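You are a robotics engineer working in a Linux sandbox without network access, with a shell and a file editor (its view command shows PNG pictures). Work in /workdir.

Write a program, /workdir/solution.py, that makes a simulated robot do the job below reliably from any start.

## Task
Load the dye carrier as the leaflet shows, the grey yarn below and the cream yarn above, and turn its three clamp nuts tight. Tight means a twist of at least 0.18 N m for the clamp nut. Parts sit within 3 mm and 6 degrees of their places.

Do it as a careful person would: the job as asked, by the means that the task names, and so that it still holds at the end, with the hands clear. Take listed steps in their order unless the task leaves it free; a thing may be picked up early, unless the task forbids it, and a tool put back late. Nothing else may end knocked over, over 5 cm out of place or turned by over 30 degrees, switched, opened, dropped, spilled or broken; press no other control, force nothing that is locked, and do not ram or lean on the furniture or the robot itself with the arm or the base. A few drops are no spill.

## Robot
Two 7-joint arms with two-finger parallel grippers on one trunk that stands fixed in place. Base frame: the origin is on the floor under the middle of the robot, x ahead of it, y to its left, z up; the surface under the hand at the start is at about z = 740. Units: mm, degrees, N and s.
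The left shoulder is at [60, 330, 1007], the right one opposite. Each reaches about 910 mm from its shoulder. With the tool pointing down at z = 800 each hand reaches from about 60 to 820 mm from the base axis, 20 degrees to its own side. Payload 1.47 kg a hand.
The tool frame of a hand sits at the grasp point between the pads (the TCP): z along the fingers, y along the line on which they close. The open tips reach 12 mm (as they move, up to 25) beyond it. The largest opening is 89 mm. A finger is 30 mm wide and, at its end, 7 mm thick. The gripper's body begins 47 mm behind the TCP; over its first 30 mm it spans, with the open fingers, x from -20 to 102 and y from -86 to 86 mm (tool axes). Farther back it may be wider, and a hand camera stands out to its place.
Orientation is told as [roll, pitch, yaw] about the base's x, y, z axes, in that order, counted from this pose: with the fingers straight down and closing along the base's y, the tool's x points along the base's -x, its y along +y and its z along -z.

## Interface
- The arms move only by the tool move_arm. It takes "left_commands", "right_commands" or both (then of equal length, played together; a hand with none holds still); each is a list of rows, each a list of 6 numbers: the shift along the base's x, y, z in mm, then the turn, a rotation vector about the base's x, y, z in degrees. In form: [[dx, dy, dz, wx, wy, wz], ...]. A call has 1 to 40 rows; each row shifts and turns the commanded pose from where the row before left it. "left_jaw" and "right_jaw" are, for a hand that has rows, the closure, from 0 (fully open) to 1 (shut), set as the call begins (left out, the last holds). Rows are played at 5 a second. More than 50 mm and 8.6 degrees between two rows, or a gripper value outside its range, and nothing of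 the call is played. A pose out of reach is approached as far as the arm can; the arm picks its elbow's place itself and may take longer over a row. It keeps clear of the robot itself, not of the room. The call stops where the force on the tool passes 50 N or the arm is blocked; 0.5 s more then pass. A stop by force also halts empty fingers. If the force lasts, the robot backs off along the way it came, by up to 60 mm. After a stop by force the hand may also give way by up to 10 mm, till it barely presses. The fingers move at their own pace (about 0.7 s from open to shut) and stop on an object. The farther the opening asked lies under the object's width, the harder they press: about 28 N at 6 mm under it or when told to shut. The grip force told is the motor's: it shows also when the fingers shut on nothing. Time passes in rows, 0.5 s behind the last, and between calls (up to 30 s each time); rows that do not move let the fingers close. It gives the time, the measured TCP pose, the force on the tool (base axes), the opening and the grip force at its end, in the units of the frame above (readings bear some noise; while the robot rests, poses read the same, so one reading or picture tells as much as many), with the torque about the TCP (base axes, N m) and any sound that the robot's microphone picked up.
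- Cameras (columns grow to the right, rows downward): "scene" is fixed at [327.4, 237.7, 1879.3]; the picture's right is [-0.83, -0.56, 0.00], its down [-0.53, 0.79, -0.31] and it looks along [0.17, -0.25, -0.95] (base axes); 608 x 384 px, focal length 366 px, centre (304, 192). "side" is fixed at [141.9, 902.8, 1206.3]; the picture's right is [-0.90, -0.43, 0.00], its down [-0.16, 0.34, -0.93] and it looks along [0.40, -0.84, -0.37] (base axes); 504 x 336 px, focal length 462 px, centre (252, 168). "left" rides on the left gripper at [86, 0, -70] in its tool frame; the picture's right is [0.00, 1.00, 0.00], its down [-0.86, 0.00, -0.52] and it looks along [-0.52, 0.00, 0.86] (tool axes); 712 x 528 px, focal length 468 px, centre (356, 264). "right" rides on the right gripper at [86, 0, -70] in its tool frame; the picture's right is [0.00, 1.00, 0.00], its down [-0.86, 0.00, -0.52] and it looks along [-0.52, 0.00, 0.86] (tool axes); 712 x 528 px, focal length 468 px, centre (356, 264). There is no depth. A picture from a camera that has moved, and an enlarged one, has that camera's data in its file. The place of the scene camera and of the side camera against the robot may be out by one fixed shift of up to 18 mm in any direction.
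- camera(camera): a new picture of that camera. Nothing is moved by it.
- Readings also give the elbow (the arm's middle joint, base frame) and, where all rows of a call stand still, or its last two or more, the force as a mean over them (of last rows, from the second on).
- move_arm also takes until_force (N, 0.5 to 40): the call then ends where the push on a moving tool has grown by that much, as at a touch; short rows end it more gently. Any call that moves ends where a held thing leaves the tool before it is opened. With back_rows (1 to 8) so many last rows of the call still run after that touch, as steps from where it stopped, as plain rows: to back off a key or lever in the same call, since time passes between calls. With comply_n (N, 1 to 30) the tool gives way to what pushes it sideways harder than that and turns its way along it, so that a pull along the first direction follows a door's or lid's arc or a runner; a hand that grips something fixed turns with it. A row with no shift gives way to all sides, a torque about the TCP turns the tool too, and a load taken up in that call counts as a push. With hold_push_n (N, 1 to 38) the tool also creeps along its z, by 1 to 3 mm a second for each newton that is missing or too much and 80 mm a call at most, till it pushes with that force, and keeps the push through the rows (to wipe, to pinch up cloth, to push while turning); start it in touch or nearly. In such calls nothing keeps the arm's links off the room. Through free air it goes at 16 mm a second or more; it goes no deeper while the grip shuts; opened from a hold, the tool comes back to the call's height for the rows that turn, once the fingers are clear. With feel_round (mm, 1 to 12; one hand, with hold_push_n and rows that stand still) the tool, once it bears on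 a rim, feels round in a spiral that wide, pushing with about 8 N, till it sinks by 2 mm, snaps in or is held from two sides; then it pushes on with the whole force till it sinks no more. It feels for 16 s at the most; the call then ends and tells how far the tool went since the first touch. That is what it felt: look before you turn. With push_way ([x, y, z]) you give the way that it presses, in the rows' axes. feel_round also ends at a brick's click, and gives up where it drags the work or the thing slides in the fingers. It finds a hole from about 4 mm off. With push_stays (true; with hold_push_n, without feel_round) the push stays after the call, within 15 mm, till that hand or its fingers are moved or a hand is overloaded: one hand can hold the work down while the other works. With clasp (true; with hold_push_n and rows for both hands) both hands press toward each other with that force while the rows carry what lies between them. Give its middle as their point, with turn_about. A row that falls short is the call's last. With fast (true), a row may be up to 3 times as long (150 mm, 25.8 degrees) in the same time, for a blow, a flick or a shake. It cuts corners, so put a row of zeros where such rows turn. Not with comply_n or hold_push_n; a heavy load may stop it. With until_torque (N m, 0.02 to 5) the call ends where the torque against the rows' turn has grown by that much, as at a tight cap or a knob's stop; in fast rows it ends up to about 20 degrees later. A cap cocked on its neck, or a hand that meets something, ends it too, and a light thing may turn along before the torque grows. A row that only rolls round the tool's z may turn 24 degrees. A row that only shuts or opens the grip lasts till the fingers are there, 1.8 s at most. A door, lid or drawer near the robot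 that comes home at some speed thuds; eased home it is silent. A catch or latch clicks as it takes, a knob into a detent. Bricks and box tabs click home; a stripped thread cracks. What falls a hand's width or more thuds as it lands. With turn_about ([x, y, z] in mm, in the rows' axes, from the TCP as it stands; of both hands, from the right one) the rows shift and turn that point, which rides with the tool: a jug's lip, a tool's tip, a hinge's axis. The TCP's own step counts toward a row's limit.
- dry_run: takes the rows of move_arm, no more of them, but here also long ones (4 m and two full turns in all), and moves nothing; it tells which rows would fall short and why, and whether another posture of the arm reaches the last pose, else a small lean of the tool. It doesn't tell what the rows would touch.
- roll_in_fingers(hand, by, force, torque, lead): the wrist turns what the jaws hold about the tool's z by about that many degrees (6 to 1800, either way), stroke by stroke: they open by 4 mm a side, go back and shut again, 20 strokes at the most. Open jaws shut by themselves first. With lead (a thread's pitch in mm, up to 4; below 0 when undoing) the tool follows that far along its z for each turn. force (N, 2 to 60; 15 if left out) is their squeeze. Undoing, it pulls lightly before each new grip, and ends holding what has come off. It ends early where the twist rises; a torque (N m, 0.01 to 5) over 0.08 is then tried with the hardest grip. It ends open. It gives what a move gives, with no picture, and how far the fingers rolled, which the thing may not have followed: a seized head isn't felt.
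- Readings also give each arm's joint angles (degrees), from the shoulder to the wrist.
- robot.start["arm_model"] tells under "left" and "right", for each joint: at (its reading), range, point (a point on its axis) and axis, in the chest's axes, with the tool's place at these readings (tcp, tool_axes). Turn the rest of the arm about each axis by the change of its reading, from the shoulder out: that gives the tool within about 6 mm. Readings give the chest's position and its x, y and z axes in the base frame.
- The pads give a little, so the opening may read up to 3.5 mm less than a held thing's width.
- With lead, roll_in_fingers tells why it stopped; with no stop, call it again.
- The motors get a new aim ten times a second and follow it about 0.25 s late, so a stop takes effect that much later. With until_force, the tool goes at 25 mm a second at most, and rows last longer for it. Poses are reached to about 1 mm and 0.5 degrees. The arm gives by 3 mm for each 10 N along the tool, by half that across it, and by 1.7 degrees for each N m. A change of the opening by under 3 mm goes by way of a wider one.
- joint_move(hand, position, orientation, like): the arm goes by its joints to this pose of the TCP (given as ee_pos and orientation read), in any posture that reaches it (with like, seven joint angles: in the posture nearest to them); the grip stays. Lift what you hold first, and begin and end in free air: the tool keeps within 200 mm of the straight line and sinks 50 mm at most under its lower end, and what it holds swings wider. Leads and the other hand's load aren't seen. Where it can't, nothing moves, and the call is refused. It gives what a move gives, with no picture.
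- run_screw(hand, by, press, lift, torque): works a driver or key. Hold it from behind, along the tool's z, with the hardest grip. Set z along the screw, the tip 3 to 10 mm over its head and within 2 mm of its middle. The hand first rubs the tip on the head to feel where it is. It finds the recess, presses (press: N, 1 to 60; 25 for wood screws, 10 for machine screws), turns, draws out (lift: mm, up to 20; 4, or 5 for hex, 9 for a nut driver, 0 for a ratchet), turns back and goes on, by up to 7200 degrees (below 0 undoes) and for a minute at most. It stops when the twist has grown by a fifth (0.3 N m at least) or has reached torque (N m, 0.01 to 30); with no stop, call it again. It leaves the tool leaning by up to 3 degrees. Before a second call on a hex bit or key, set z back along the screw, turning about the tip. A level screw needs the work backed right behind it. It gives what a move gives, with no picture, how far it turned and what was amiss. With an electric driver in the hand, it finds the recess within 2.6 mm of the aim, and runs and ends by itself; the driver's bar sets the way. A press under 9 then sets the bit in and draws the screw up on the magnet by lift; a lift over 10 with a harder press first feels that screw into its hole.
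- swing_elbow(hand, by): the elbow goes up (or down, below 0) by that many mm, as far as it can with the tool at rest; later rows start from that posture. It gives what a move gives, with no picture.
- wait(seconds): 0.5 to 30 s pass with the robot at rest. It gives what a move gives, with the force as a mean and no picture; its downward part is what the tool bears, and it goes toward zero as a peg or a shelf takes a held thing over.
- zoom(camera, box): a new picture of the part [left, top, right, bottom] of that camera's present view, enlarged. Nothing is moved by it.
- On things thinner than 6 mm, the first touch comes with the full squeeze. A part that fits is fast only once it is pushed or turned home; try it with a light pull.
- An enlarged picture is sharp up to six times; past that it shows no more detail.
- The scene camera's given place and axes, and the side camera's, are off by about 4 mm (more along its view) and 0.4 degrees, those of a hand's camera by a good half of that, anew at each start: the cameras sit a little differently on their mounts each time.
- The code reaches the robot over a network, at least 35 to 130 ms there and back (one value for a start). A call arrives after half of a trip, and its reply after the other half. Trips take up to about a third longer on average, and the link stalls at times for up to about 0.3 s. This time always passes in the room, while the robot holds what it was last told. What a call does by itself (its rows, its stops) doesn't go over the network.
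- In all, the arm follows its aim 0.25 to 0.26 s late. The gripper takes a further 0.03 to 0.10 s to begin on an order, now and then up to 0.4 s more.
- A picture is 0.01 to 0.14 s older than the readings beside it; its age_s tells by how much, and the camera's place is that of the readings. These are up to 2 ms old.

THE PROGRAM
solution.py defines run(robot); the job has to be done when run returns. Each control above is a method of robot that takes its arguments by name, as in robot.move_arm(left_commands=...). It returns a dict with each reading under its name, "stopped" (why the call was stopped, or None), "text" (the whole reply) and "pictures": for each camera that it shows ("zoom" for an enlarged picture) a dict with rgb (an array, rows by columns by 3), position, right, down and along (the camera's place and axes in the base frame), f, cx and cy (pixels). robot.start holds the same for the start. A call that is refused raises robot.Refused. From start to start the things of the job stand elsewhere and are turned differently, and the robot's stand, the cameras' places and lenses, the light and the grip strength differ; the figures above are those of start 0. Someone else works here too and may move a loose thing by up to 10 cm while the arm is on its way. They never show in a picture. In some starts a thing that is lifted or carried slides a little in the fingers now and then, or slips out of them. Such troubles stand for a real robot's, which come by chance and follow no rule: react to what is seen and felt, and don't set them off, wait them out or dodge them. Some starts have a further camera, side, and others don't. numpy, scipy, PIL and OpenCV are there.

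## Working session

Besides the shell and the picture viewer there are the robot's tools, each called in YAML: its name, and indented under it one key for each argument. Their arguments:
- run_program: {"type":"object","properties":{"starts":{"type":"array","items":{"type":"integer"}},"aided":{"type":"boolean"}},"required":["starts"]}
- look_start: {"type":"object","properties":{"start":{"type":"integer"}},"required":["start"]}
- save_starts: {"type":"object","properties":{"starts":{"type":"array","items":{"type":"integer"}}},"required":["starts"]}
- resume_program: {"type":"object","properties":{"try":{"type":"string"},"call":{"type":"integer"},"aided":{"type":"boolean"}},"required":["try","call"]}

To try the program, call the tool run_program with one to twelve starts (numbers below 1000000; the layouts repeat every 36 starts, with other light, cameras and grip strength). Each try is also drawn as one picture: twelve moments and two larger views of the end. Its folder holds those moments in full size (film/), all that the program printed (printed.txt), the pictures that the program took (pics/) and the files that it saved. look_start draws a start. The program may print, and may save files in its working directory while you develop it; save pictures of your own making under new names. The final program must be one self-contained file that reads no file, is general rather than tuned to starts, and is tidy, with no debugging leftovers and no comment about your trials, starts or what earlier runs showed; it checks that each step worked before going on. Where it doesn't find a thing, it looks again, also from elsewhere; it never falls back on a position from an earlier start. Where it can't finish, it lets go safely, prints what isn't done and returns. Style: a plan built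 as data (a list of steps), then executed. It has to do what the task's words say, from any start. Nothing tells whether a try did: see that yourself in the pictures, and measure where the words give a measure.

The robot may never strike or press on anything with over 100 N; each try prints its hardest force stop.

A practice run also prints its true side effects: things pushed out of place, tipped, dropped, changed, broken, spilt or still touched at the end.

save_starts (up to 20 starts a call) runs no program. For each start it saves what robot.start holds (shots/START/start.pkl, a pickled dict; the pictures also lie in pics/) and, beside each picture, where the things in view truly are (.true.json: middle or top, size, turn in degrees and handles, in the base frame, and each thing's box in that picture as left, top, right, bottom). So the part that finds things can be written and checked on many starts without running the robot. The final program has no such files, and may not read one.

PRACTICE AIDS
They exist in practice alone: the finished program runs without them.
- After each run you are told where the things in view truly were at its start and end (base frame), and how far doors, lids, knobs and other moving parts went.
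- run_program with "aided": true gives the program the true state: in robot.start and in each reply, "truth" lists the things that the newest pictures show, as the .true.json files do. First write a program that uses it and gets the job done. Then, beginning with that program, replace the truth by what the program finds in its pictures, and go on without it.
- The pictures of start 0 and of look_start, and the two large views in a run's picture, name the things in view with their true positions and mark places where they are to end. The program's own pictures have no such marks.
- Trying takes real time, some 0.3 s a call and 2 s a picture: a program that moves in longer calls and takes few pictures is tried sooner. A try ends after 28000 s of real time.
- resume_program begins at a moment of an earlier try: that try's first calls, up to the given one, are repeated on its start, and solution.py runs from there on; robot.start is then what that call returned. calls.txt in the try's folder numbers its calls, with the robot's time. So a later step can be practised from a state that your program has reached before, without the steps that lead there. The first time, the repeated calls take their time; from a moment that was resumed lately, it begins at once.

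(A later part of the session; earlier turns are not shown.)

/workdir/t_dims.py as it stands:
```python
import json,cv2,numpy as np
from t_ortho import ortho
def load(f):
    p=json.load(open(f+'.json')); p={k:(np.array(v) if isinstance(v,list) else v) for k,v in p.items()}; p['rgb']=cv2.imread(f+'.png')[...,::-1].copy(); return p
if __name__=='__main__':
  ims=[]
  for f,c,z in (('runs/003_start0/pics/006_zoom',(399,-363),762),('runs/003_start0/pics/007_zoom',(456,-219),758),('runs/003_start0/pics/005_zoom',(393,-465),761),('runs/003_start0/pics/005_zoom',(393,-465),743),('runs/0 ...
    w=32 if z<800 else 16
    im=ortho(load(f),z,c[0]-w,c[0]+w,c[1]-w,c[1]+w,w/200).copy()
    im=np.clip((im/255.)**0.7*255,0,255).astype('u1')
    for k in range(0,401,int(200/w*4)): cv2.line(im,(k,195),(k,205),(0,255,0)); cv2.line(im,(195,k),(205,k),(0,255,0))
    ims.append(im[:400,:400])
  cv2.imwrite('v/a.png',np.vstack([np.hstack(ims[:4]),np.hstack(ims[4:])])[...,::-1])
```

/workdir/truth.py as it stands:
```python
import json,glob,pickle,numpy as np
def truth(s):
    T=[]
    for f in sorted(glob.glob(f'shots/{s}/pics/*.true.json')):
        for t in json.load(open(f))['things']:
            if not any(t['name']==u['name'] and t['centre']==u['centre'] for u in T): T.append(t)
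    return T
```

```bash
cd /workdir && cat src/e_hand.py src/f_plan.py
```

```text
# ---------------------------------------------------------------- one arm

OPENING = 88.8          # of the open gripper
STRETCH = (250, 641)    # least and most distance of the wrist from the shoulder
TWIST = 150.0           # most that the last joint is turned either way
ALOFT = TABLE + 172     # the hand and its load travel above this


class Pose(NamedTuple):
    """The TCP and the tool's axes as columns."""
    tcp: np.ndarray
    axes: np.ndarray

    @property
    def up(self):
        return -self.axes[:, 2]

    @property
    def facing(self):
        """Heading of the side that carries the camera."""
        x = upright_to(self.up).T @ self.axes[:, 0]
        return np.degrees(np.arctan2(x[1], x[0]))

    def shifted(self, shift):
        return Pose(self.tcp + shift, self.axes)

    def turned(self, rotation, about):
        r = turn(rotation)
        return Pose(about + r @ (self.tcp - about), r @ self.axes)

    def carry(self, part):
        """A part given in the tool frame, in the base frame."""
        return replace(part, top=self.tcp + self.axes @ part.top, axis=self.axes @ part.axis)

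    def inside(self, part):
        """A part given in the base frame, in the tool frame."""
        return replace(part, top=(part.top - self.tcp) @ self.axes, axis=part.axis @ self.axes)


def posed(tcp, facing, up=UP):
    x = upright_to(up) @ heading(facing)
    return Pose(np.array(tcp, float), np.column_stack([x, cross(x, up), -up]))


def looking(target, facing, lean, distance):
    """The pose whose camera has a target in the middle of its picture; `lean` raises the camera's side."""
    axes = posed(target, facing, turn(lean * heading(facing - 90)) @ UP).axes
    return Pose(target - axes @ (LENS + distance * LENS_AXES[2]), axes)


def holding(held, part, facing):
    """The pose that brings a part in the fingers to the place of `part`."""
    y = unit(cross(held.axis, [1, 0, 0]))
    axes = upright_to(part.axis) @ turn([0, 0, facing]) @ np.array([cross(y, held.axis), y, held.axis])
    return Pose(part.top - axes @ held.top, axes)


def gripper_balls(gap):
    """The gripper as balls (x, y, z, radius) in the tool frame."""
    half, tip = gap / 2, tip_reach(gap)
    side = [(x, half + 3.5, tip - back, 3.5) for x in (-11.5, -4, 4, 11.5) for back in (3.5, 12, 24, 36)]
    side += [(0, half + 7, tip - 17, 7), (0, half + 7, tip - 30, 7), (-5, half + 9, tip - 46, 11), (5, half + 9, tip - 46, 11),
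             (0, half + 27, tip - 60, 11), (0, half + 39, tip - 75, 11), (0, 14, -68, 22), (0, 29, -68, 24),
             (0, 21, -105, 34), (0, 12, -145, 44), (-42, 12, -99, 24)]
    middle = [(0, 0, -68, 22), (93, 0, -78, 23), (60, 0, -108, 10), (0, 0, -200, 46), (0, 0, -250, 50)]
    return np.vstack([side, np.multiply(side, [1, -1, 1, 1]), middle])


def wrapped(degrees):
    return (degrees + 180) % 360 - 180


class Hand:
    """One arm with its gripper and camera."""

    def __init__(self, robot, side, bench):
        self.robot, self.side, self.bench = robot, side, bench
        self.sign = 1 if side == 'left' else -1
        self.shoulder = np.array([60.0, 330.0 * self.sign, 1007.0])
        self.rest = posed((440, 500 if side == 'left' else -370, 1060), -20 * self.sign)
        self.other_arm = Box(np.array([270, -620 if side == 'left' else 750, 1280]), np.eye(3), np.array([290, 340, 250]))
        self.mount = np.zeros(6)
        self.held = None        # what it holds, in the tool frame
        self.reply = robot.start
        self.aim = self.pose    # the commanded pose

    def read(self, name):
        return np.array(self.reply[f'{self.side}_{name}'], float)

    @property
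    def pose(self):
        orientation = Rotation.from_euler('xyz', self.read('orientation'), degrees=True).as_matrix()
        return Pose(self.read('ee_pos'), orientation * [-1, 1, -1])

    @property
    def gap(self):
        return float(self.read('finger_gap'))

    # where it can go

    def azimuth(self, point):
        return np.degrees(np.arctan2(point[1] - self.shoulder[1], point[0] - self.shoulder[0]))

    def wrist(self, pose):
        joint = pose.tcp + 247 * pose.up
        out = joint - self.shoulder
        return joint - 76 * unit(out - (out @ pose.up) * pose.up)

    def stretch(self, pose):
        return np.linalg.norm(self.wrist(pose) - self.shoulder)

    def twist(self, pose):
        """About how far a pose turns the last joint."""
        return wrapped(pose.facing - self.azimuth(pose.tcp + 247 * pose.up))

    def reaches(self, pose):
        return STRETCH[0] < self.stretch(pose) < STRETCH[1] and abs(self.twist(pose)) < TWIST

    def balls(self, poses, gap):
        """Centres and radii of balls that cover the gripper and the wrist at each pose."""
        local = gripper_balls(gap)
        centres = np.array([pose.tcp + local[:, :3] @ pose.axes.T for pose in poses])
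        wrists = np.array([self.wrist(pose) for pose in poses])[:, None]
        forearms = wrists + 65 * self.sign * unit(np.cross(UP, wrists - self.shoulder))
        return np.hstack([centres, wrists, forearms]), np.r_[local[:, 3], 55, 50]

    def clearance(self, poses, gap, without=None):
        """For each pose, the least room between the arm and the things on the table."""
        centres, radii = self.balls(poses, gap)
        middle = centres.mean((0, 1))
        reach = np.linalg.norm(centres - middle, axis=-1).max() + 90
        near = [solid for solid in self.bench.solids(without) if solid.distance(middle) < reach] + [self.other_arm]
        return np.min([(solid.distance(centres) - radii).min(1) for solid in near], axis=0)

    def floor_room(self, poses, gap):
        centres, radii = self.balls(poses, gap)
        return (self.bench.above_floor(centres) - radii).min(1)

    def drawn_in(self, pose, by=0.0):
        """A pose brought level toward the shoulder, by at least so much and till it is within reach."""
        inward = -heading(self.azimuth(pose.tcp))
        pose = pose.shifted(by * inward)
        return pose.shifted(1.1 * max(self.stretch(pose) - STRETCH[1] + 2, 0) * inward)

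    def aloft(self, pose, higher=0.0, nearer=0.0):
        """A pose raised till fingers and load are over the spindles."""
        lowest = pose.tcp[2] - 29
        if self.held:
            part = pose.carry(self.held)
            lowest = min(lowest, part.foot[2] - part.kind.radius * np.sin(np.radians(part.tilt)))
        return self.drawn_in(pose.shifted((max(ALOFT - lowest, 0) + higher) * UP), nearer)

    def line(self, a, b, step=45.0):
        """Poses, a row apart, from a to b; the hand turns the way that keeps its last joint off its ends."""
        twist = self.twist(a)
        joint = self.sign * self.read('joint angles')[6]
        if abs(twist) > TWIST and abs(joint) > 100:
            twist = joint + wrapped(twist - joint)
        swing = wrapped(b.facing - a.facing)
        expected = self.twist(b) - twist + self.azimuth(b.tcp) - self.azimuth(a.tcp)
        swing += 360 * round((expected - swing) / 360)
        count = max(np.linalg.norm(b.tcp - a.tcp) / step, (abs(swing) + angle_between(a.up, b.up)) / 7.5, 1)
        return [posed(a.tcp + t * (b.tcp - a.tcp), a.facing + t * swing, unit(a.up + t * (b.up - a.up)))
                for t in np.linspace(0, 1, int(np.ceil(count)) + 1)[1:]]

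    def route(self, goal):
        """Poses that go up, across with room to spare, and down to a goal."""
        options = []
        for higher, nearer in product((0, 50, 110), (0, 50, 110)):
            a, b = self.aloft(self.aim), self.aloft(goal)
            a2, b2 = self.aloft(self.aim, higher, nearer), self.aloft(goal, higher, nearer)
            across = [self.aloft(pose) for pose in self.line(a, a2, 40) + self.line(a2, b2, 40) + self.line(b2, b, 40)]
            room = self.clearance([a] + across, max(self.gap, 70))
            path = self.line(self.aim, a, 25) + [a] + across + [b] + self.line(b, goal, 25) + [goal]
            options.append((room.min() - min(room[0] - 1, room[-1] - 1, 15), path))
            if options[-1][0] > 0:
                break
        shortfall, path = max(options, key=lambda option: option[0])
        if shortfall < -12:
            raise Trouble(f'the {self.side} hand has no free way')
        return path

    # what it does

    def play(self, poses, gap=None, **options):
        """Move through the poses, one a row. Returns why the move was stopped, or None."""
        if gap is not None:
            options[f'{self.side}_jaw'] = float(np.clip(1 - gap / OPENING, 0, 1))
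        for first in range(0, len(poses), 40):
            chunk = poses[first:first + 40]
            options[f'{self.side}_commands'] = [np.r_[b.tcp - a.tcp, turn_between(a.axes, b.axes)].tolist()
                                                for a, b in zip([self.aim] + chunk, chunk)]
            self.reply = self.robot.move_arm(**options)
            if self.reply['stopped']:
                self.aim = self.pose
                return self.reply['stopped']
            self.aim = chunk[-1]
        return None

    def move(self, poses, gap=None, **options):
        """Move through free air."""
        if stopped := self.play(poses, gap, **options):
            raise Trouble(f'the {self.side} hand was stopped: {stopped}')

    def travel(self, goal, gap=None):
        """Go to a pose by way of the free air over the table."""
        self.raise_elbow()
        self.move(self.route(goal), gap)
        if np.linalg.norm(self.pose.tcp - goal.tcp) > 12:
            self.aim = self.pose
            raise Trouble(f'the {self.side} hand did not get to its place')

    def raise_elbow(self):
        """Bring the elbow back over the arm when it has wandered to the side."""
        elbow = self.read('elbow') - self.shoulder
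        aside = self.sign * elbow @ heading(self.azimuth(self.wrist(self.aim)) + 90)
        if not -90 < aside < 35:
            self.move(self.line(self.aim, self.aloft(self.aim), 25))
            j = self.read('joint angles')
            upright = [wrapped(j[0] + j[2]), j[1], 0, j[3], 0, j[5], j[6]]
            try:
                self.reply = self.robot.joint_move(hand=self.side, position=self.read('ee_pos').tolist(),
                                                   orientation=self.read('orientation').tolist(), like=upright)
            except self.robot.Refused:
                self.reply = self.robot.swing_elbow(hand=self.side, by=300)
            self.aim = self.pose

    def feel_to(self, goal, force):
        """Go straight to a pose close by; True if something is met on the way."""
        return bool(self.play(self.line(self.aim, goal, 5), until_force=force))

    def grip(self, gap):
        self.play([self.aim], gap)

    def settle(self, target, within=0.5):
        """Correct what is left between the measured pose and a target close by."""
        for _ in range(4):
            shift, rotation = target.tcp - self.pose.tcp, turn_between(self.pose.axes, target.axes)
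            if np.linalg.norm(shift) < within and np.linalg.norm(rotation) < 0.5:
                return
            if np.linalg.norm(shift) > 12 or np.linalg.norm(rotation) > 6:
                raise Trouble(f'the {self.side} hand did not get to its place')
            self.move([Pose(self.aim.tcp + 0.9 * shift, turn(0.9 * rotation) @ self.aim.axes)] * 2)

    def look(self):
        picture = self.robot.camera(camera=self.side)['pictures'][self.side]
        return View(picture, self.mount, self.gap, self.pose.carry(self.held) if self.held else None)


# ---------------------------------------------------------------- choosing hands, grips and ways

LEANS = (0, 8, 16, 24, 32, 40)      # of the tool against a part's axis; leaning adds reach
SLACK = 14.0                        # how much wider than a part the fingers open
HOVER = TABLE + 98                  # from this height the TCP goes down along a part's axis
PEEK = 45.0                         # step aside from which the camera sees a spindle past the load


class Grasp(NamedTuple):
    cost: float
    hand: Hand
    part: Part
    held: Part      # the part in the tool frame
    facing: float


def in_fingers(kind, lean):
    """Where a part sits in the tool frame when the lowest corner of the pads has its bite on it."""
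    axis = np.array([np.sin(np.radians(lean)), 0, -np.cos(np.radians(lean))])
    tip = tip_reach(2 * kind.radius)
    crossing = np.array([-0.3 * min(lean, 20), 0, tip])
    corner = np.array([-11.5, 0, tip - 3.5]) - 3.5 * axis
    return Part(kind, crossing + axis * (kind.bite + (corner - crossing) @ axis), axis)


def hover(pose, axis):
    return pose.shifted(axis * max((HOVER - pose.tcp[2]) / axis[2], 30))


def strain(hand, pose):
    """A cost for being near the end of the arm's reach or twist."""
    return max(hand.stretch(pose) - 610, 0) / 12 + (hand.twist(pose) / 130) ** 4


def grasp_room(hand, part, poses):
    """The least room beside a part for open fingers that come down to each of the poses."""
    gap = 2 * part.kind.radius + SLACK
    return np.min([hand.clearance([pose.shifted(rise * part.axis) for pose in poses], gap, part)
                   for rise in (0, 25, 60, 110)], axis=0)


def best_grasp(hand, part, held):
    """The best way to have the hand round a part on the table with a given hold on it, or None."""
    poses = {facing: holding(held, part, facing) for facing in range(0, 360, 12)}
    poses = {facing: pose for facing, pose in poses.items() if hand.reaches(pose) and hand.reaches(hover(pose, part.axis))}
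    if not poses:
        return None
    width = 2 * part.kind.radius
    rooms = grasp_room(hand, part, list(poses.values()))
    floors = np.minimum(*(hand.floor_room(list(poses.values()), gap) for gap in (width, width + SLACK)))
    grasps = [Grasp(40 / min(room, 20) + 2 * rise + strain(hand, pose), hand, part, held.moved(-rise * held.axis), facing)
              for (facing, pose), room, rise in zip(poses.items(), rooms, np.maximum(0.8 - floors, 0))
              if room > 2 and rise < 0.35 * part.kind.bite]
    return min(grasps, key=lambda grasp: grasp.cost, default=None)


def over_tip(held, carrier, spindle, facing, height):
    """The pose that has the underside of the load so far over a spindle's tip."""
    return holding(held, Part(held.kind, carrier.tip(spindle) + (height + held.kind.height) * UP), facing)


def peek_pose(held, carrier, spindle, facing):
    return over_tip(held, carrier, spindle, facing, ALOFT - TABLE - TIP).shifted(-PEEK * heading(facing))


def turning_arc(hand, held, spindle):
    """The facing at which a stroke on a nut begins and how far it can go clockwise."""
    carrier = hand.bench.carrier
    facings = hand.azimuth(carrier.tip(spindle)) + np.arange(140, -141, -8)
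    low, high = ([over_tip(held, carrier, spindle, facing, height) for facing in facings] for height in (-8, 6))
    free = hand.clearance(low, 2 * NUT.radius + SLACK) > 2
    best, start = (0, 0), None
    for facing, is_free, a, b in zip(facings, free, low, high):
        start = (facing if start is None else start) if is_free and hand.reaches(a) and hand.reaches(b) else None
        if start is not None and start - facing > best[1]:
            best = (start, start - facing)
    return best


def best_placing(hand, held, spindle):
    """Cost, facing and depth below the tip for putting a held part on a spindle, or None."""
    carrier, kind = hand.bench.carrier, held.kind

    def reachable(facing):
        return hand.reaches(over_tip(held, carrier, spindle, facing, 15)) and \
            hand.stretch(peek_pose(held, carrier, spindle, facing)) < STRETCH[1] + 15

    if kind is NUT:
        start, sweep = turning_arc(hand, held, spindle)
        facing = next((f for f in np.arange(start, start - sweep + 55, -8) if reachable(f)), None)
        return None if facing is None else (800 / sweep, facing, 0.0)
    full = carrier.tip(spindle)[2] - carrier.seated(spindle, LAYERS.index(kind)).foot[2]
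    depths = np.r_[np.arange(0, full - 3, 3), full - 1.5]
    options = []
    for facing in filter(reachable, range(0, 360, 15)):
        poses = [over_tip(held, carrier, spindle, facing, -depth) for depth in depths]
        count = np.logical_and.accumulate(hand.clearance(poses, 2 * kind.radius + SLACK) > 2.5).sum()
        if count and depths[count - 1] > 30:
            options.append(((full - depths[count - 1]) / 8 + strain(hand, poses[0]), facing, depths[count - 1]))
    return min(options, default=None)


def direct_grasp(hands, parts, spindles):
    """The grasp with which one hand takes a part to the first of the spindles, leaving the others their best parts.

    None if that part has to be put down nearer first."""
    best = {}
    for hand, lean in product(hands, LEANS):
        held = in_fingers(parts[0].kind, lean)
        grasps = [grasp for part in parts if (grasp := best_grasp(hand, part, held))]
        placings = {spindle: best_placing(hand, held, spindle) for spindle in spindles if grasps}
        for grasp, spindle in product(grasps, spindles):
            cost = grasp.cost + placings[spindle][0] + lean / 4 if placings[spindle] else np.inf
            if cost < (best[grasp.part, spindle].cost if (grasp.part, spindle) in best else np.inf):
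                best[grasp.part, spindle] = grasp._replace(cost=cost)
    order = min(permutations(parts), key=lambda order: sum(
        best[pair].cost if pair in best else 40 + (pair[1] == spindles[0]) for pair in zip(order, spindles)))
    return best.get((order[0], spindles[0]))


def free_spots(bench, kind):
    """Parts of a kind as they would stand on level, free places of the table."""
    known = np.array([bench.carrier.pivot] + [mat.middle for mat in bench.mats])
    points = grid((known[:, 0].min() - 110, 760, -420, 560), 22, TABLE + MAT + 1).reshape(-1, 3)
    ring = np.array([(kind.radius + 18) * heading(a) for a in range(0, 360, 30)])
    floor = bench.above_floor(points[:, None] + ring)
    room = np.min([solid.distance(points) for solid in bench.solids()], axis=0) - kind.radius
    return [Part(kind, point + (kind.height - height) * UP)
            for point, height, level, free in zip(points, floor[:, 0], np.ptp(floor, axis=1) < 0.1, room > 30) if level and free]


def relay(hands, parts, spindle):
    """A grasp of one of the parts and a place to put it from which a hand can take it on to a spindle, or None."""
    kind = parts[0].kind
    spots = free_spots(hands[0].bench, kind)
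    grasps = [grasp._replace(cost=grasp.cost + lean / 4) for hand, part, lean in product(hands, parts, LEANS)
              if (grasp := best_grasp(hand, part, in_fingers(kind, lean)))]
    tip = hands[0].bench.carrier.tip(spindle)
    taker = min(hands, key=lambda hand: apart(hand.shoulder, tip))
    for grasp in sorted(grasps, key=lambda grasp: grasp.cost)[:4]:
        def awkwardness(spot):
            return sum(max(abs(apart(hand.shoulder, spot.top) - 540), 110) for hand in (grasp.hand, taker)) \
                + apart(spot.top, tip) / 10
        for spot in sorted(spots, key=awkwardness)[:30:2]:
            if (down := best_grasp(grasp.hand, spot, grasp.held)) and down.cost < 8 \
                    and (onward := direct_grasp(hands, [spot], [spindle])) and onward.cost < 25:
                return grasp, spot
    return None


def nut_grip(hands, spindle):
    """The hand and the hold that give long strokes on a spindle's nut."""
    def merit(hand, lean):
        return min(turning_arc(hand, in_fingers(NUT, lean), spindle)[1], 200) - 5 * lean

    hand, lean = max(product(hands, LEANS), key=lambda option: merit(*option))
    return hand, in_fingers(NUT, lean)
```

```bash
cd /workdir && cat src/g_job.py; cat src/x_log.py 2>/dev/null || cat x_log.py; cat dev.py; cat lg
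```

```text
# ---------------------------------------------------------------- the skills

PITCH = 1.5         # of the thread
TIGHT = 0.25        # twist at which a nut is left, with a margin over the 0.18 asked for
SURVEY = (          # where the left camera looks, its facing, lean and distance; the right one mirrors it
    ((470, 420), 0, 15, 420), ((760, 420), 0, 25, 400), ((760, 100), -30, 25, 400), ((450, 70), -100, 15, 400),
    ((480, 520), -90, 0, 420), ((680, 480), -125, 0, 420), ((600, 230), 95, 0, 400))


class Job:
    """The two hands, what they know of the table, and the steps that they can do."""

    def __init__(self, robot):
        self.bench = Bench()
        self.hands = [Hand(robot, side, self.bench) for side in ('left', 'right')]
        self.active = None
        self.lost_at = None         # where a part was last missed
        self.offered = None         # layer and spindle over which a part has been lowered or lost
        self.carrier_moved = False

    def use(self, hand):
        """Park the other hand before this one works."""
        if self.active not in (None, hand):
            self.active.travel(self.active.rest)
        self.active = hand
        return hand

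    # looking

    def survey_views(self, hand, shift=0):
        views = []
        for (x, y), facing, lean, distance in SURVEY:
            target = np.array([x + shift, hand.sign * y + 40, TABLE])
            self.use(hand).travel(hand.drawn_in(looking(target, hand.sign * facing, lean, distance)), OPENING)
            views.append(hand.look())
        return views

    def survey(self):
        """Find the carrier and all parts, calibrating the hand cameras on them."""
        self.use(self.hands[1]).travel(self.hands[1].rest)
        views = [view for hand in self.hands for view in self.survey_views(hand)]
        self.bench.calibrate(views, [hand.mount for hand in self.hands])
        if np.percentile(support(self.bench.carrier, views) or 0, 50) < 0.5:
            raise Trouble('the carrier was not found')

    def views_round(self, hand, point):
        """Pictures of a place on the table from several sides."""
        views = []
        for twist, lean in ((0, 20), (-70, 5), (70, 5)):
            pose = looking(np.r_[point[:2], TABLE], hand.azimuth(point) + twist, lean, 390)
            pose = hand.aloft(pose)
            if hand.reaches(pose) and hand.clearance([pose], OPENING)[0] > 15:
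                self.use(hand).travel(pose, None if hand.held else OPENING)
                views.append(hand.look())
        return views

    def nearer_hand(self, point):
        return min(self.hands, key=lambda hand: apart(hand.shoulder, point))

    def search(self, kind):
        """Look again, near where a part was missed and then everywhere, till all of a kind are known."""
        bench = self.bench
        if self.lost_at is not None and len(bench.loose(kind)) < bench.missing(kind):
            bench.update(self.views_round(self.nearer_hand(self.lost_at), self.lost_at))
        for shift, hand in product((-40, 50), sorted(self.hands, key=lambda hand: hand is not self.active)):
            if len(bench.loose(kind)) < bench.missing(kind):
                bench.update(self.survey_views(hand, shift))

    def find_carrier(self):
        bench = self.bench
        views = self.views_round(self.active, bench.carrier.pivot)
        bench.carrier = find_plate(views, bench.carrier)
        self.check_carrier(views)
        bench.update(views)
        self.carrier_moved = False

    def check_carrier(self, views):
        bench = self.bench
        carrier, = fit([bench.carrier], views, [STANDING], (5, 2.5, 1.5), bench.parts)
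        if np.mean(support(carrier, views, bench.parts) or 0) < 0.45:
            self.carrier_moved = True
            raise Trouble('the carrier is not where it was')
        bench.carrier = carrier

    def check_load(self, hand):
        """Look how the part sits in the fingers. Returns the picture."""
        view = hand.look()
        close = [view.from_tool()]
        held, = fit([hand.held], close, [GRIPPED], (4, 2, 1, 0.8))
        if np.mean(support(held, close) or 0) < 0.5:
            raise Trouble(f'the {held.kind.name} is not seen in the fingers')
        hand.held, view.held = held, hand.pose.carry(held)
        return view

    def is_seated(self, hand, layer, spindle):
        """Whether a look from the hand's place shows the part of a layer down on its spindle."""
        views = [hand.look()]
        carrier = self.bench.carrier
        expected = carrier.seated(spindle, layer)
        part, = fit([expected], views, [(0.7, 0.7, 4, 0.5, 0.5, 0.5)], (3, 1.5), [carrier])
        return np.mean(support(part, views, [carrier]) or 0) > 0.45 and abs(part.top[2] - expected.top[2]) < 4

    # handling

    def pick(self, grasp):
        hand, part, bench = self.use(grasp.hand), grasp.part, self.bench
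        width = 2 * part.kind.radius
        hand.travel(hand.aloft(hover(holding(grasp.held, part, grasp.facing), part.axis)), OPENING)
        views = [hand.look()]
        bench.update(views)
        for closer in (True, False):
            self.lost_at = part.top
            if not (part := bench.confirm(part, views)):
                raise Trouble(f'a {grasp.part.kind.name} is not where it was')
            pose = holding(grasp.held, part, grasp.facing)
            if grasp_room(hand, part, [pose])[0] < 0.5:
                raise Trouble(f'there is no room for the fingers beside a {part.kind.name}')
            if closer:
                if hand.feel_to(hover(pose, part.axis), 8):
                    raise Trouble('the hand met something on its way down')
                views.append(hand.look())
        pose = pose.shifted(max(0.8 - hand.floor_room([pose], width)[0], 0) * part.axis)
        above = pose.shifted((part.kind.bite + 5) * part.axis)
        hand.grip(width + SLACK)
        if hand.feel_to(above, 8):
            raise Trouble('the hand met something on its way down')
        hand.settle(above, 0.8)
        if hand.feel_to(hand.aim.shifted(pose.tcp - above.tcp), 5):
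            if np.linalg.norm(hand.pose.tcp - pose.tcp) > 3:
                raise Trouble(f'the fingers met something beside a {part.kind.name}')
        else:
            hand.settle(pose, 0.8)
        hand.grip(width - 9)
        if not -5 < hand.gap - width < 3:
            raise Trouble(f'the fingers did not close on the {part.kind.name}')
        held = hand.pose.inside(part)
        hand.held = held.moved(np.array([0, -held.middle[1], 0]))
        del bench.trust[part]
        hand.move(hand.line(hand.aim, hover(pose, part.axis), 12))

    def put_down(self, hand, spot):
        """Set the load on a free, level place."""
        hand.travel(hand.aloft(hand.aim))
        self.check_load(hand)
        if not (down := best_grasp(hand, spot, hand.held)):
            raise Trouble('the place for putting down cannot be reached')
        pose = holding(hand.held, spot, down.facing)
        hand.travel(hand.aloft(pose))
        self.check_load(hand)
        pose = holding(hand.held, spot, down.facing)
        if not hand.feel_to(pose.shifted(-5 * UP), 4) or hand.pose.tcp[2] > pose.tcp[2] + 6:
            raise Trouble('the part did not come down on the table')
        self.bench.trust[spot] = 0.8
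        self.let_go(hand)

    def let_go(self, hand):
        hand.grip(2 * hand.held.kind.radius + SLACK)
        hand.held = None
        hand.move(hand.line(hand.aim, hand.aim.shifted(25 * UP), 10))
        hand.move(hand.line(hand.aim, hand.aloft(hand.aim), 25))

    def fetch(self, kind, spindle):
        """Get a part into a hand that can take it to the spindle."""
        spindles = [s for s, load in enumerate(self.bench.carrier.loads) if load <= LAYERS.index(kind) and s >= spindle]
        self.search(kind)
        if not (parts := self.bench.loose(kind)):
            raise Trouble(f'no {kind.name} is seen')
        if not (grasp := direct_grasp(self.hands, parts, spindles)):
            if not (way := relay(self.hands, parts, spindle)):
                raise Trouble(f'no {kind.name} can be reached')
            self.pick(way[0])
            self.put_down(way[0].hand, way[1])
            grasp = direct_grasp(self.hands, [way[1]], [spindle])
        self.pick(grasp)
        return grasp.hand

    def thread_on(self, hand, spindle):
        """Bring the load over a spindle and lower it as far as the hand can follow."""
        bench = self.bench
        if not (placing := best_placing(hand, hand.held, spindle)):
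            raise Trouble('the spindle cannot be reached with this grip')
        _, facing, depth = placing
        hand.travel(hand.drawn_in(peek_pose(hand.held, bench.carrier, spindle, facing)))
        views = [self.check_load(hand)]
        self.check_carrier(views)
        pose = over_tip(hand.held, bench.carrier, spindle, facing, 14)
        hand.move(hand.line(hand.aim, pose, 12) + [pose])
        views.append(self.check_load(hand))
        self.check_carrier(views)
        pose = over_tip(hand.held, bench.carrier, spindle, facing, 4)
        hand.move(hand.line(hand.aim, pose, 5) + [pose])
        hand.settle(pose, 0.35)
        self.offered = LAYERS.index(hand.held.kind), spindle
        touched = hand.feel_to(hand.aim.shifted(-(4 + (depth or 4)) * UP), 6)
        reached = pose.tcp[2] - 4 - hand.pose.tcp[2]
        if hand.held.kind is not NUT and touched and reached < 12:
            raise Trouble(f'the {hand.held.kind.name} met the spindle\'s tip')
        return facing

    def run_down(self, hand, spindle, held, facing, limit):
        """Turn the nut in the fingers clockwise, stroke by stroke, by `limit` degrees at most. True once it is tight."""
        start, sweep = turning_arc(hand, held, spindle)
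        carrier = self.bench.carrier
        nut = hand.aim.carry(held)
        seated = carrier.seated(spindle, LAYERS.index(NUT)).top[2]
        turned = 0
        while True:
            angles = np.linspace(0, facing - start + sweep, int((facing - start + sweep) / 8) + 2)[1:]
            sink = np.minimum(PITCH * angles / 360, max(nut.top[2] - seated + 1, 0))
            before = hand.read('torque')[2]
            stopped = hand.play([holding(held, nut.moved(-s * UP), facing - a) for a, s in zip(angles, sink)],
                                until_torque=TIGHT + 0.03)
            twist = hand.read('torque')[2] - before
            reached = start - (start - hand.aim.facing + 10) % 360 + 10
            turned += facing - reached
            nut = nut.moved(-min(PITCH * (facing - reached) / 360, sink[-1]) * UP)
            hand.grip(2 * NUT.radius + SLACK)
            if stopped or turned > limit:
                return abs(twist) > TIGHT - 0.03
            nut = Part(NUT, np.r_[carrier.tip(spindle)[:2], nut.top[2]])
            back = [holding(held, nut, f) for f in np.linspace(reached, start, int((start - reached) / 8) + 2)[1:]]
            hand.move(back + back[-1:])
            facing = start
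            hand.grip(2 * NUT.radius - 9)

    def recover(self):
        """After trouble: see whether the hand still has its load, take it up out of the way and look."""
        hand = self.active
        hand.grip(2 * hand.held.kind.radius - 9 if hand.held else max(hand.gap, 50))
        if hand.held and abs(hand.gap - 2 * hand.held.kind.radius) > 5:
            hand.held, self.lost_at = None, hand.pose.tcp
        hand.move(hand.line(hand.aim, hand.drawn_in(hand.aim.shifted(20 * UP)), 10))
        hand.move(hand.line(hand.aim, hand.aloft(hand.aim), 25))
        if self.carrier_moved:
            self.find_carrier()
        elif self.bench.carrier and not hand.held:
            hand.grip(OPENING)
            self.bench.update([hand.look()])

    # the steps

    def load(self, kind, spindle):
        layer = LAYERS.index(kind)
        hand = self.active if self.active.held else self.fetch(kind, spindle)
        facing = self.thread_on(hand, spindle)
        if kind is NUT:
            self.run_down(hand, spindle, hand.held, facing, 2300)
        self.let_go(hand)
        if not self.is_seated(hand, layer, spindle):
            raise Trouble(f'the {kind.name} is not seen on its spindle')
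        self.bench.carrier.loads[spindle] = layer + 1

    def withdraw(self):
        self.active.travel(self.active.rest, OPENING)


# ---------------------------------------------------------------- the plan

class Step(NamedTuple):
    what: str
    skill: object
    arguments: tuple = ()


PLAN = [Step('find the carrier and the parts', Job.survey),
        *(Step(f'put a {kind.name} on spindle {spindle + 1}', Job.load, (kind, spindle))
          for kind in LAYERS for spindle in range(len(SPINDLES))),
        Step('take the hands away', Job.withdraw)]
TRIES = 6


def attempt(job, step, refused):
    for tried in range(TRIES):
        try:
            if tried:
                job.recover()
            step.skill(job, *step.arguments)
            return True
        except (Trouble, refused) as trouble:
            print(f'Trouble with "{step.what}": {str(trouble)[:90]}')
    return False


def run(robot):
    job = Job(robot)
    for done, step in enumerate(PLAN):
        if not attempt(job, step, robot.Refused):
            print('Not done: ' + step.what)
            return


# ---- development log
import pickle as _pk, functools as _ft, time as _tm
np.set_printoptions(precision=2, suppress=True, linewidth=200)
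_LOG = open('log.txt', 'w', buffering=1); _N = [0]; _T = [0]; _LOOKS = []; _JOB = []
def _say(*a): print(f'{_N[0]:4d} {_T[0]:6.1f}', *a, file=_LOG)
def _fmt(x):
    if isinstance(x, Part): return f'{x.kind.name[:5]}{x.top}{x.axis if x.tilt else ""}'
    if isinstance(x, Carrier): return f'car{x.pivot}{x.yaw:.2f}'
    if isinstance(x, Grasp): return f'G({x.cost:.1f} {x.hand.side} {_fmt(x.part)} lean {angle_between(x.held.axis, -UP):.0f} f{x.facing})'
    if isinstance(x, Hand): return x.side
    if isinstance(x, Kind): return x.name
    if isinstance(x, Pose): return f'P{x.tcp}f{x.facing:.0f}'
    if isinstance(x, (View, Job, Bench)): return ''
    if isinstance(x, (list, tuple)): return '(' + ' '.join(map(_fmt, x)) + ')'
    if isinstance(x, (float, np.floating)): return f'{x:.2f}'
    return str(x)
class _Robot:
    def __init__(s, r): s.r = r; s.start = r.start; s.Refused = r.Refused
    def __getattr__(s, name):
        def call(**k):
            _N[0] += 1
            try: o = getattr(s.r, name)(**k)
            except s.r.Refused as e: _say('REFUSED', name, e); raise
            _T[0] = o.get('time_s', _T[0])
            h = 'left' if 'left_commands' in k else 'right'
            if name == 'move_arm' and (o['stopped'] or 'until_force' in k or 'until_torque' in k or 'hold_push_n' in k or len(k[h + '_commands']) == 1):
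                _say('   mv', h[0], len(k[h + '_commands']), [x for x in k if 'comm' not in x], np.array(o[h + '_ee_pos']), 'F', np.array(o[h + '_ft_force']), 'T', np.array(o[h + '_torque']), 'gap', o[h + '_finger_gap'], o[h + '_gripper_force'], (o['stopped'] or '')[:150])
            for l in o['text'].split('\n'):
                if 'sound' in l or 'heard' in l or 'microph' in l: _say('   SOUND', l[:150])
            if name not in ('move_arm', 'camera'): _say('   ', name, o.get('stopped'))
            return o
        return call
def _wrap(owner, name, before=True, after=None):
    f = getattr(owner, name) if owner else globals()[name]
    @_ft.wraps(f)
    def g(*a, **k):
        if before: _say(name, *map(_fmt, a))
        try: o = f(*a, **k)
        except Trouble as e:
            if not hasattr(e, 'said'): e.said = 1; _say('TROUBLE', name, e)
            raise
        if after: after(o, *a)
        return o
    if owner: setattr(owner, name, g)
    else: globals()[name] = g
_S = [None]; _support = support
def support(*a, **k):
    _S[0] = _support(*a, **k); return _S[0]
def _look(v, h):
    _LOOKS.append((_N[0], h.side, h.mount.copy(), h.gap, (h.held.kind.name, h.held.top, h.held.axis) if h.held else None, (h.bench.carrier.pivot, h.bench.carrier.yaw, list(h.bench.carrier.loads)) if h.bench.carrier else None))
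    _pk.dump(_LOOKS, open('looks.pkl', 'wb'))
_wrap(Hand, 'look', False, _look)
_wrap(Hand, 'settle', False, lambda o, h, p, *a: _say('   settled', h.pose.tcp - p.tcp, turn_between(p.axes, h.pose.axes)))
_wrap(Bench, 'confirm', False, lambda o, b, p, v: _say('   confirm', _fmt(o), b.trust.get(o, 0) and round(b.trust[o], 2), np.array(_S[0])))
_wrap(Bench, 'calibrate', False, lambda o, b, v, m: _say('   calibrated', m, _fmt(b.carrier), len(b.parts), len(b.mats), len(b.leaflet), b.wall, np.array(list(b.trust.values()))))
_wrap(Job, 'check_load', False, lambda o, j, h: _say('   held', _fmt(h.held), np.array(_S[0])))
_wrap(Job, 'check_carrier', False, lambda o, j, v: _say('   ', _fmt(j.bench.carrier), np.array(_S[0])))
_wrap(Job, 'is_seated', False, lambda o, *a: _say('   seated', o, np.array(_S[0])))
for _n in ('pick', 'put_down', 'thread_on', 'run_down', 'load', 'tighten', 'search', 'recover', 'find_carrier', 'survey', 'fetch'):
    if hasattr(Job, _n): _wrap(Job, _n, _n != 'fetch')
PLAN = [s._replace(skill=getattr(Job, s.skill.__name__)) for s in PLAN]
_run = run
def run(robot):
    _run(_Robot(robot))
    _say('END', round(_tm.process_time()))
import glob,pickle,json,numpy as np
from truth import truth
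import sys,types
def lib():
    m=types.ModuleType('sol'); sys.modules['sol']=m
    src=''.join(open(f).read() for f in sorted(glob.glob('/workdir/src/*.py')))
    open('/tmp/sol_dev.py','w').write(src)
    exec(compile(src,'/tmp/sol_dev.py','exec'),m.__dict__); return m
S=lib()
np.set_printoptions(precision=2,suppress=True,linewidth=170)
KIND={k.name:k for k in S.LAYERS}
def start_views(s):
    d=pickle.load(open(f'shots/{s}/start.pkl','rb'))
    return [S.View(d['pictures'][h],np.zeros(6),88.8) for h in('left','right')]
def true_parts(s):
    return [(S.Part(KIND[t['name']],np.array(t['centre'])+[0,0,KIND[t['name']].height/2]),t['tilt']) for t in truth(s) if t['name'] in KIND]
import cv2,os
from t_dims import load
def run_views(run,mounts=None,start=True):
    mounts=mounts or {'left':np.zeros(6),'right':np.zeros(6)}
    V=[]
    for f in sorted(glob.glob(f'runs/{run}/pics/*.png')):
        h=f[:-4].split('_')[-1]
        if h in mounts and (start or '/000_' not in f):
            v=S.View(load(f[:-4]),mounts[h],88.8); v.name=os.path.basename(f)[:-4]; v.hand=h; V.append(v)
    return V,mounts
def rgb_of(v): return np.clip(np.exp(v.light)-12,0,255).astype('u1')
def draw(v,bodies,z=2,crop=None,gain=1.3):
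    im=cv2.resize(np.clip(rgb_of(v)*gain,0,255).astype('u1'),None,fx=z,fy=z,interpolation=cv2.INTER_CUBIC)
    for b in bodies:
        e=S.Edges(v,b,[o for o in bodies if o is not b],1.5)
        if e.count<12: continue
        for p,s in zip(v.project(e.points),e.support):
            cv2.circle(im,tuple(int(round(x*16)) for x in (p+.5)*z-.5),14,(int(255*(1-s)),int(255*s),0),-1,cv2.LINE_AA,4)
    if crop is not None:
        c=(v.project(crop[0])*z).astype(int); w=crop[1]
        im=cv2.copyMakeBorder(im,2000,2000,2000,2000,cv2.BORDER_CONSTANT); c=np.clip(c,-1500,3000)+2000
        im=im[c[1]-w:c[1]+w,c[0]-w:c[0]+w].copy()
    return im
def sheet(ims,cols,out='v/a.png'):
    ims=list(ims); ims+= [np.zeros_like(ims[0])]*(-len(ims)%cols)
    cv2.imwrite(out,np.vstack([np.hstack(ims[i:i+cols]) for i in range(0,len(ims),cols)])[...,::-1])
def true_carrier(s):
    t=[t for t in truth(s) if t['name']=='dye carrier'][0]
    return S.Carrier(np.array(t['centre'][:2]+[740.]),t['yaw'])
def looks(run):
    fs=sorted((f for f in glob.glob(f'runs/{run}/pics/*.png') if '/000_' not in f and ('left' in f or 'right' in f)),key=lambda f:int(os.path.basename(f).split('_')[0]))
    L=pickle.load(open(f'runs/{run}/looks.pkl','rb'))
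    return {n:(f[:-4],mount,gap,held,car) for f,(n,side,mount,gap,held,car) in zip(fs,L)}
def look(run,n):
    f,mount,gap,held,car=looks(run)[n]
    v=S.View(load(f),mount,gap); v.heldpart=S.Part(KIND[held[0]],held[1],held[2]) if held else None
    v.car=S.Carrier(car[0],car[1],car[2]) if car else None
    return v
#!/bin/sh
# lg RUN [sed range]: compact log
sed -n "${2:-1,\$}p" runs/$1/log.txt | sed 's/  */ /g;s/\[ /[/g;s/ \]/]/g' | cut -c1-${W:-230}
```

```bash
cd /workdir && grep -n "load \|TROUBLE" runs/014_start2/log.txt | cut -c1-150 | head -60; n=$(grep -n "load  clamp nut 0" runs/014_start2/log.txt | head -1 | cut -d: -f1); W=170 ./lg 014_start2 "$n,$((n+75))"
```

```text
5:  33   82.3 load  steel seat 0
26:  59  157.5 load  steel seat 1
38:  68  179.4 TROUBLE pick the fingers did not close on the steel seat
42:  73  184.8 load  steel seat 1
61:  94  223.4 TROUBLE thread_on the steel seat met the spindle's tip
65:  97  226.2 load  steel seat 1
77: 111  241.3 load  steel seat 2
99: 140  291.3 load  grey yarn package 0
120: 168  342.9 load  grey yarn package 1
141: 188  381.3 load  grey yarn package 2
145: 190  386.3 TROUBLE pick there is no room for the fingers beside a grey yarn package
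150: 195  390.5 load  grey yarn package 2
172: 220  428.4 load  red spacer 0
195: 246  479.1 load  red spacer 1
216: 272  522.6 load  red spacer 2
237: 299  570.2 load  cream yarn package 0
258: 324  610.0 load  cream yarn package 1
280: 348  648.3 load  cream yarn package 2
301: 372  685.4 load  clamp nut 0
344: 425  842.3 load  clamp nut 1
402: 494 1020.7 load  clamp nut 2
 372 685.4 load clamp nut 0
 372 685.4 search clamp nut
 372 685.4 pick G(4.9 right clamp[685.6 -267.12 770.05] lean 0 f0)
 375 694.5 confirm clamp[685.95 -268.84 770.] 0.89 [0.89]
 376 699.8 mv r 21 ['until_force'] [685.3 -268.4 835.8] F [-0.4 -0.8 0.7] T [0.02 -0.04 -0.05] gap 88.7 0.1 
 377 699.8 confirm clamp[685.92 -268.81 770.] 0.92 [0.89 0.95]
 378 701.4 mv r 1 ['right_jaw'] [685.1 -268. 836.8] F [0.4 -0.5 1.1] T [-0.03 0.01 0.04] gap 45.3 0.1 
 379 703.6 mv r 8 ['until_force'] [685.8 -267.3 798.1] F [-1. -0.1 -0.6] T [0.04 0.02 0.01] gap 45.3 0.0 
 383 707.6 settled [-0.52 -0.09 -0.13] [0.4 -0.3 0.2]
 384 709.2 mv r 5 ['until_force'] [685.6 -268. 779.3] F [0.3 -0.8 1.1] T [0. 0.01 -0.01] gap 45.3 0.1 
 385 710.2 settled [-0.22 0.41 -0.03] [-0.1 -0.1 0.2]
 386 711.4 mv r 1 ['right_jaw'] [685.7 -268.4 779.8] F [0.9 0.1 0.2] T [0. 0.01 0.01] gap 31.5 20.2 
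 387 713.0 thread_on right 0
 389 720.7 held clamp[-0.32 -0.13 11.32][-0. 0. -1.] [0.74]
 389 720.7 car[574.72 146.7 739.16]102.05 [0.82]
 391 722.5 held clamp[-0.52 -0.12 11.5][0.01 0. -1.] [0.74]
 391 722.5 car[574.88 146.83 739.16]102.14 [0.82 0.72]
 394 726.0 settled [-0.24 -0.05 0.23] [-0.03 0.1 -0.25]
 395 727.2 mv r 2 ['until_force'] [593.1 63.8 908.4] F [0.1 -0.4 0.6] T [-0.05 -0.02 -0.02] gap 31.5 20.2 stopped in row 2 (right hand): the force on the tool changed by 
 395 727.2 run_down right 0 clamp[-0.52 -0.12 11.5][0.01 0. -1.] 176.35 2300
 396 734.9 mv r 35 ['until_torque'] [592.8 62.5 907.2] F [-1.6 -2.5 -4.1] T [0.02 -0.11 0.02] gap 31.1 19.2 
 397 736.3 mv r 1 ['right_jaw'] [592.9 62.7 907.5] F [0.5 -0.3 0.] T [0.01 -0.02 -0.01] gap 45.3 0.0 
 399 745.5 mv r 1 ['right_jaw'] [592.4 63.7 909.] F [-1.4 -2.2 0.5] T [0.01 0. -0.04] gap 31.9 20.9 
 400 753.4 mv r 36 ['until_torque'] [593.1 63.2 907.9] F [0.8 -1.9 -0.3] T [-0.02 -0.01 0.] gap 31.9 21.4 
 401 754.4 mv r 1 ['right_jaw'] [592.5 64.4 908.1] F [-0.2 -0.9 0.4] T [0.02 -0.02 0.02] gap 44.7 0.1 
 403 763.9 mv r 1 ['right_jaw'] [591.6 63.5 908.2] F [-0.9 -2.3 0.4] T [-0.07 0. -0.02] gap 31.6 21.1 
 404 771.7 mv r 36 ['until_torque'] [592.9 62.6 907.3] F [1.6 -2.1 0.8] T [0.01 0.01 0.07] gap 31.6 20.8 
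 405 772.7 mv r 1 ['right_jaw'] [592.1 63.8 908.5] F [-0.3 0.1 0.] T [0. -0.02 0.02] gap 44.9 0.1 
 407 781.7 mv r 1 ['right_jaw'] [591.6 63.7 908.3] F [-0.3 -2.2 0.6] T [-0.08 0.04 -0.01] gap 31.0 20.0 
 408 789.5 mv r 36 ['until_torque'] [592.9 62.7 907.1] F [1.2 -2.9 0.5] T [0.03 -0.01 0.03] gap 31.0 19.9 
 409 790.5 mv r 1 ['right_jaw'] [592.1 63.9 908.3] F [0. 0. 0.3] T [-0.02 0.02 0.02] gap 45.1 0.0 
 411 800.1 mv r 1 ['right_jaw'] [592.2 63.5 907.9] F [-0.6 0.9 -0.1] T [0.01 0.01 -0.01] gap 31.9 21.0 
 412 807.9 mv r 36 ['until_torque'] [592.9 63.1 906.7] F [1.4 -2.5 -0.7] T [0.01 0.01 0.03] gap 31.9 20.6 
 413 809.0 mv r 1 ['right_jaw'] [592.3 64. 908.7] F [-0.3 -0.2 -0.4] T [-0.03 0.01 0.02] gap 44.9 0.1 
 415 818.0 mv r 1 ['right_jaw'] [592.3 63.6 908.8] F [0.5 -2.8 0.5] T [-0.02 0.01 0.01] gap 31.8 20.8 
 416 825.8 mv r 36 ['until_torque'] [592.7 62.9 907.6] F [1.8 -2.6 0.3] T [-0.07 0.05 0.02] gap 31.8 21.0 
 417 826.8 mv r 1 ['right_jaw'] [592.1 64.4 909.] F [0.5 -0.3 -0.1] T [0.02 -0.03 -0.02] gap 44.8 0.0 
 419 835.8 mv r 1 ['right_jaw'] [591.6 63.7 908.] F [-0.8 -1.5 0.2] T [-0.01 0.04 -0.02] gap 31.0 20.1 
 420 838.5 mv r 36 ['until_torque'] [592.5 64.3 907.7] F [0.2 0. 0.3] T [0.02 0.04 -0.22] gap 30.8 20.1 stopped in row 10 (right hand): the torque grew by the amount aske
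 421 839.5 mv r 1 ['right_jaw'] [592.5 64.3 907.7] F [-0.5 -1. -0.7] T [0.01 0. 0.04] gap 45.3 0.0 
 422 840.3 mv r 1 ['right_jaw'] [592.5 64.4 907.7] F [-0.1 -0.6 -0.2] T [-0.03 0. 0.07] gap 45.3 0.0 
 424 842.3 mv r 1 [] [592.6 64.4 941.1] F [-0.5 0. 0.1] T [-0.01 0.02 0.03] gap 45.3 0.1 
 425 842.3 seated True [0.88]
 425 842.3 load clamp nut 1
 425 842.3 search clamp nut
 425 842.3 pick G(9.3 right clamp[642.74 -417.16 761.01] lean 8 f336)
 427 849.5 confirm clamp[642.46 -416.92 761.] 0.89 [0.89]
 428 854.8 mv r 21 ['until_force'] [642.6 -416.3 838.8] F [-0.8 -0.3 0.1] T [0.03 0.01 0.] gap 88.5 0.1 
 429 854.8 confirm clamp[642.56 -417.26 760.99] 0.88 [0.86 0.89]
 430 856.4 mv r 1 ['right_jaw'] [642.6 -416.3 838.9] F [0.1 -0.4 -0.1] T [0. 0. -0.01] gap 45.3 0.1 
 431 859.0 mv r 10 ['until_force'] [642.1 -416.4 792.4] F [0.7 0.7 -0.7] T [-0.01 0.02 -0.02] gap 45.3 0.0 
 431 859.0 settled [0.51 0.43 0.28] [-0.09 0.04 0.19]
 432 860.4 mv r 4 ['until_force'] [642.1 -416.5 772.5] F [-0.7 -0.6 0.2] T [-0.02 0. 0.] gap 45.3 0.0 
 432 860.4 settled [0.51 0.33 0.38] [-0.09 0.04 0.19]
 433 861.4 mv r 1 ['right_jaw'] [642. -416.6 772.7] F [-0.2 0. -0.2] T [0.02 0.01 0.] gap 32.2 21.4 
 434 863.2 thread_on right 1
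 436 870.5 held clamp[-1.59 -0.16 13.52][0.15 0. -0.99] [0.84]
 436 870.5 car[575.04 145.65 739.15]102.14 [0.78]
 438 872.3 held clamp[-1.61 -0.17 13.52][0.15 0.01 -0.99] [0.8]
 438 872.3 car[574.92 146.25 739.13]102.16 [0.78 0.73]
 443 878.0 settled [-0.39 0.55 0.76] [0.12 -0.05 -0.02]
 444 879.0 mv r 2 ['until_force'] [575.1 146.6 910.5] F [0. 0.2 2.9] T [0.01 0.04 0.] gap 32.2 21.0 
 444 879.0 run_down right 1 clamp[-1.61 -0.17 13.52][0.15 0.01 -0.99] 118.80 2300
 445 883.6 mv r 20 ['until_torque'] [574.5 147.1 909.1] F [4.7 2.9 1.9] T [0.05 -0.03 0.04] gap 31.6 21.1 
 446 885.5 mv r 1 ['right_jaw'] [574.5 147.1 908.9] F [0.4 -1.1 -0.2] T [0.06 0.02 0.] gap 45.1 0.1 
 448 891.5 mv r 1 ['right_jaw'] [575.1 146. 908.3] F [-1.5 -1.4 1.1] T [-0.05 0.05 0.01] gap 31.9 21.6 
 449 896.4 mv r 21 ['until_torque'] [574.5 147. 907.6] F [-3.4 -0.8 -0.2] T [0.03 0. 0.03] gap 31.9 21.8 
 450 897.4 mv r 1 ['right_jaw'] [574.8 147.3 908.5] F [1.3 0.6 0.2] T [-0.01 0. 0.02] gap 44.7 0.0 
 452 903.6 mv r 1 ['right_jaw'] [575.2 145.8 909.2] F [-1.7 -2.3 1.5] T [-0.04 0.05 -0.01] gap 30.9 19.8 
 453 908.5 mv r 21 ['until_torque'] [574.4 147.3 908.5] F [-3.4 -0.2 1.3] T [0.05 0.18 -0.03] gap 30.9 19.5 
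 454 909.5 mv r 1 ['right_jaw'] [575.5 147. 908.6] F [0.5 0.5 0.] T [-0.03 0. -0.01] gap 45.1 0.2 
 456 915.5 mv r 1 ['right_jaw'] [575.1 146.6 907.6] F [-2.7 -1.9 0.] T [-0.01 0. -0.01] gap 31.7 20.8 
 457 920.3 mv r 21 ['until_torque'] [575.2 147.1 907.2] F [-1.4 0.2 -0.3] T [0.03 -0.04 -0.03] gap 31.7 20.9 
 458 921.3 mv r 1 ['right_jaw'] [575.1 147. 909.5] F [-0.6 -0.4 0.2] T [0. 0.02 -0.01] gap 44.9 0.1 
 460 927.3 mv r 1 ['right_jaw'] [575.1 146.2 908.3] F [-0.3 -1. 1.2] T [0.01 0.03 0.01] gap 31.8 21.8 
 461 932.1 mv r 21 ['until_torque'] [574.5 147.1 907.7] F [-4.2 -1.1 0.2] T [0.1 0.06 0.05] gap 31.8 21.3 
```

```bash
cd /workdir && grep -h "until_torque" runs/014_start{0,2}/log.txt | grep "stopped" | sed 's/  */ /g' | cut -c1-330; ls runs/014_start2 | head -20; grep -n "torque" runs/014_start2/calls.txt | tail -3 | cut -c1-600; tail -5 runs/014_start2/calls.txt | cut -c1-400
```

```text
 456 920.8 mv l 36 ['until_torque'] [596.8 -54.5 904.8] F [-0.9 0.6 0. ] T [-0.02 0.03 -0.25] gap 32.2 26.0 stopped in row 9 (left hand): the torque grew by the amount asked; the commanded pose is now the measured one
 507 1081.3 mv r 36 ['until_torque'] [513.7 -37.6 910.6] F [ 0. -0.7 0. ] T [ 0.01 0.01 -0.23] gap 31.3 25.2 stopped in row 9 (right hand): the torque grew by the amount asked; the commanded pose is now the measured one
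 557 1237.0 mv r 36 ['until_torque'] [430.1 -20. 908.5] F [-0.1 1.3 0.4] T [-0.01 0.09 -0.13] gap 31.7 25.7 stopped in row 8 (right hand): the torque grew by the amount asked; the commanded pose is now the measured one
 420 838.5 mv r 36 ['until_torque'] [592.5 64.3 907.7] F [0.2 0. 0.3] T [ 0.02 0.04 -0.22] gap 30.8 20.1 stopped in row 10 (right hand): the torque grew by the amount asked; the commanded pose is now the measured one
 489 1016.9 mv r 21 ['until_torque'] [574.8 147.2 908.3] F [-0.4 1.2 0.7] T [0.1 0.08 0. ] gap 31.4 19.7 stopped in row 6 (right hand): the torque grew by the amount asked; the commanded pose is now the measured one
 544 1179.8 mv l 36 ['until_torque'] [556.4 229.4 908.8] F [-1.9 -0.4 0.6] T [ 0.02 -0.04 -0.13] gap 30.9 19.4 stopped in row 11 (left hand): the torque grew by the amount asked; the commanded pose is now the measured one
calls.txt
film
film.png
log.txt
looks.pkl
pics
printed.txt
solution.py
546 1181.6 s move_arm
547 1182.8 s move_arm
548 1183.6 s move_arm
549 1183.7 s camera
550 1188.4 s move_arm
```

```bash
cd /workdir && ls; ls runs; cat runs/014_start2/printed.txt | head -20; grep -n "until_torque" runs/01[0-2]*/calls.txt runs/00*/calls.txt 2>/dev/null | cut -c1-100 | awk -F: '{print $1}' | uniq -c
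```

```text
__pycache__
base0.py
build.sh
dev.py
lg
mont.py
pics
runs
shots
solution.py
src
start0
t_bench.py
t_det.py
t_dims.py
t_fit.py
t_fuse.py
t_grip.py
t_ik.py
t_ik2.py
t_leaf.py
t_look.py
t_ortho.py
t_plan.py
truth.py
v
x_grip.py
x_log.py
x_survey.py
003_start0
004_start4
005_start4
006_start4
007_start4
008_start4
010_start0
010_start15
010_start16
010_start2
010_start24
010_start33
011_start16
012_start15
012_start16
013_start2
013_start4
014_start0
014_start2
014_start4
Trouble with "put a steel seat on spindle 2": the fingers did not close on the steel seat
Trouble with "put a steel seat on spindle 2": the steel seat met the spindle's tip
Trouble with "put a grey yarn package on spindle 3": there is no room for the fingers beside a grey yarn package
```

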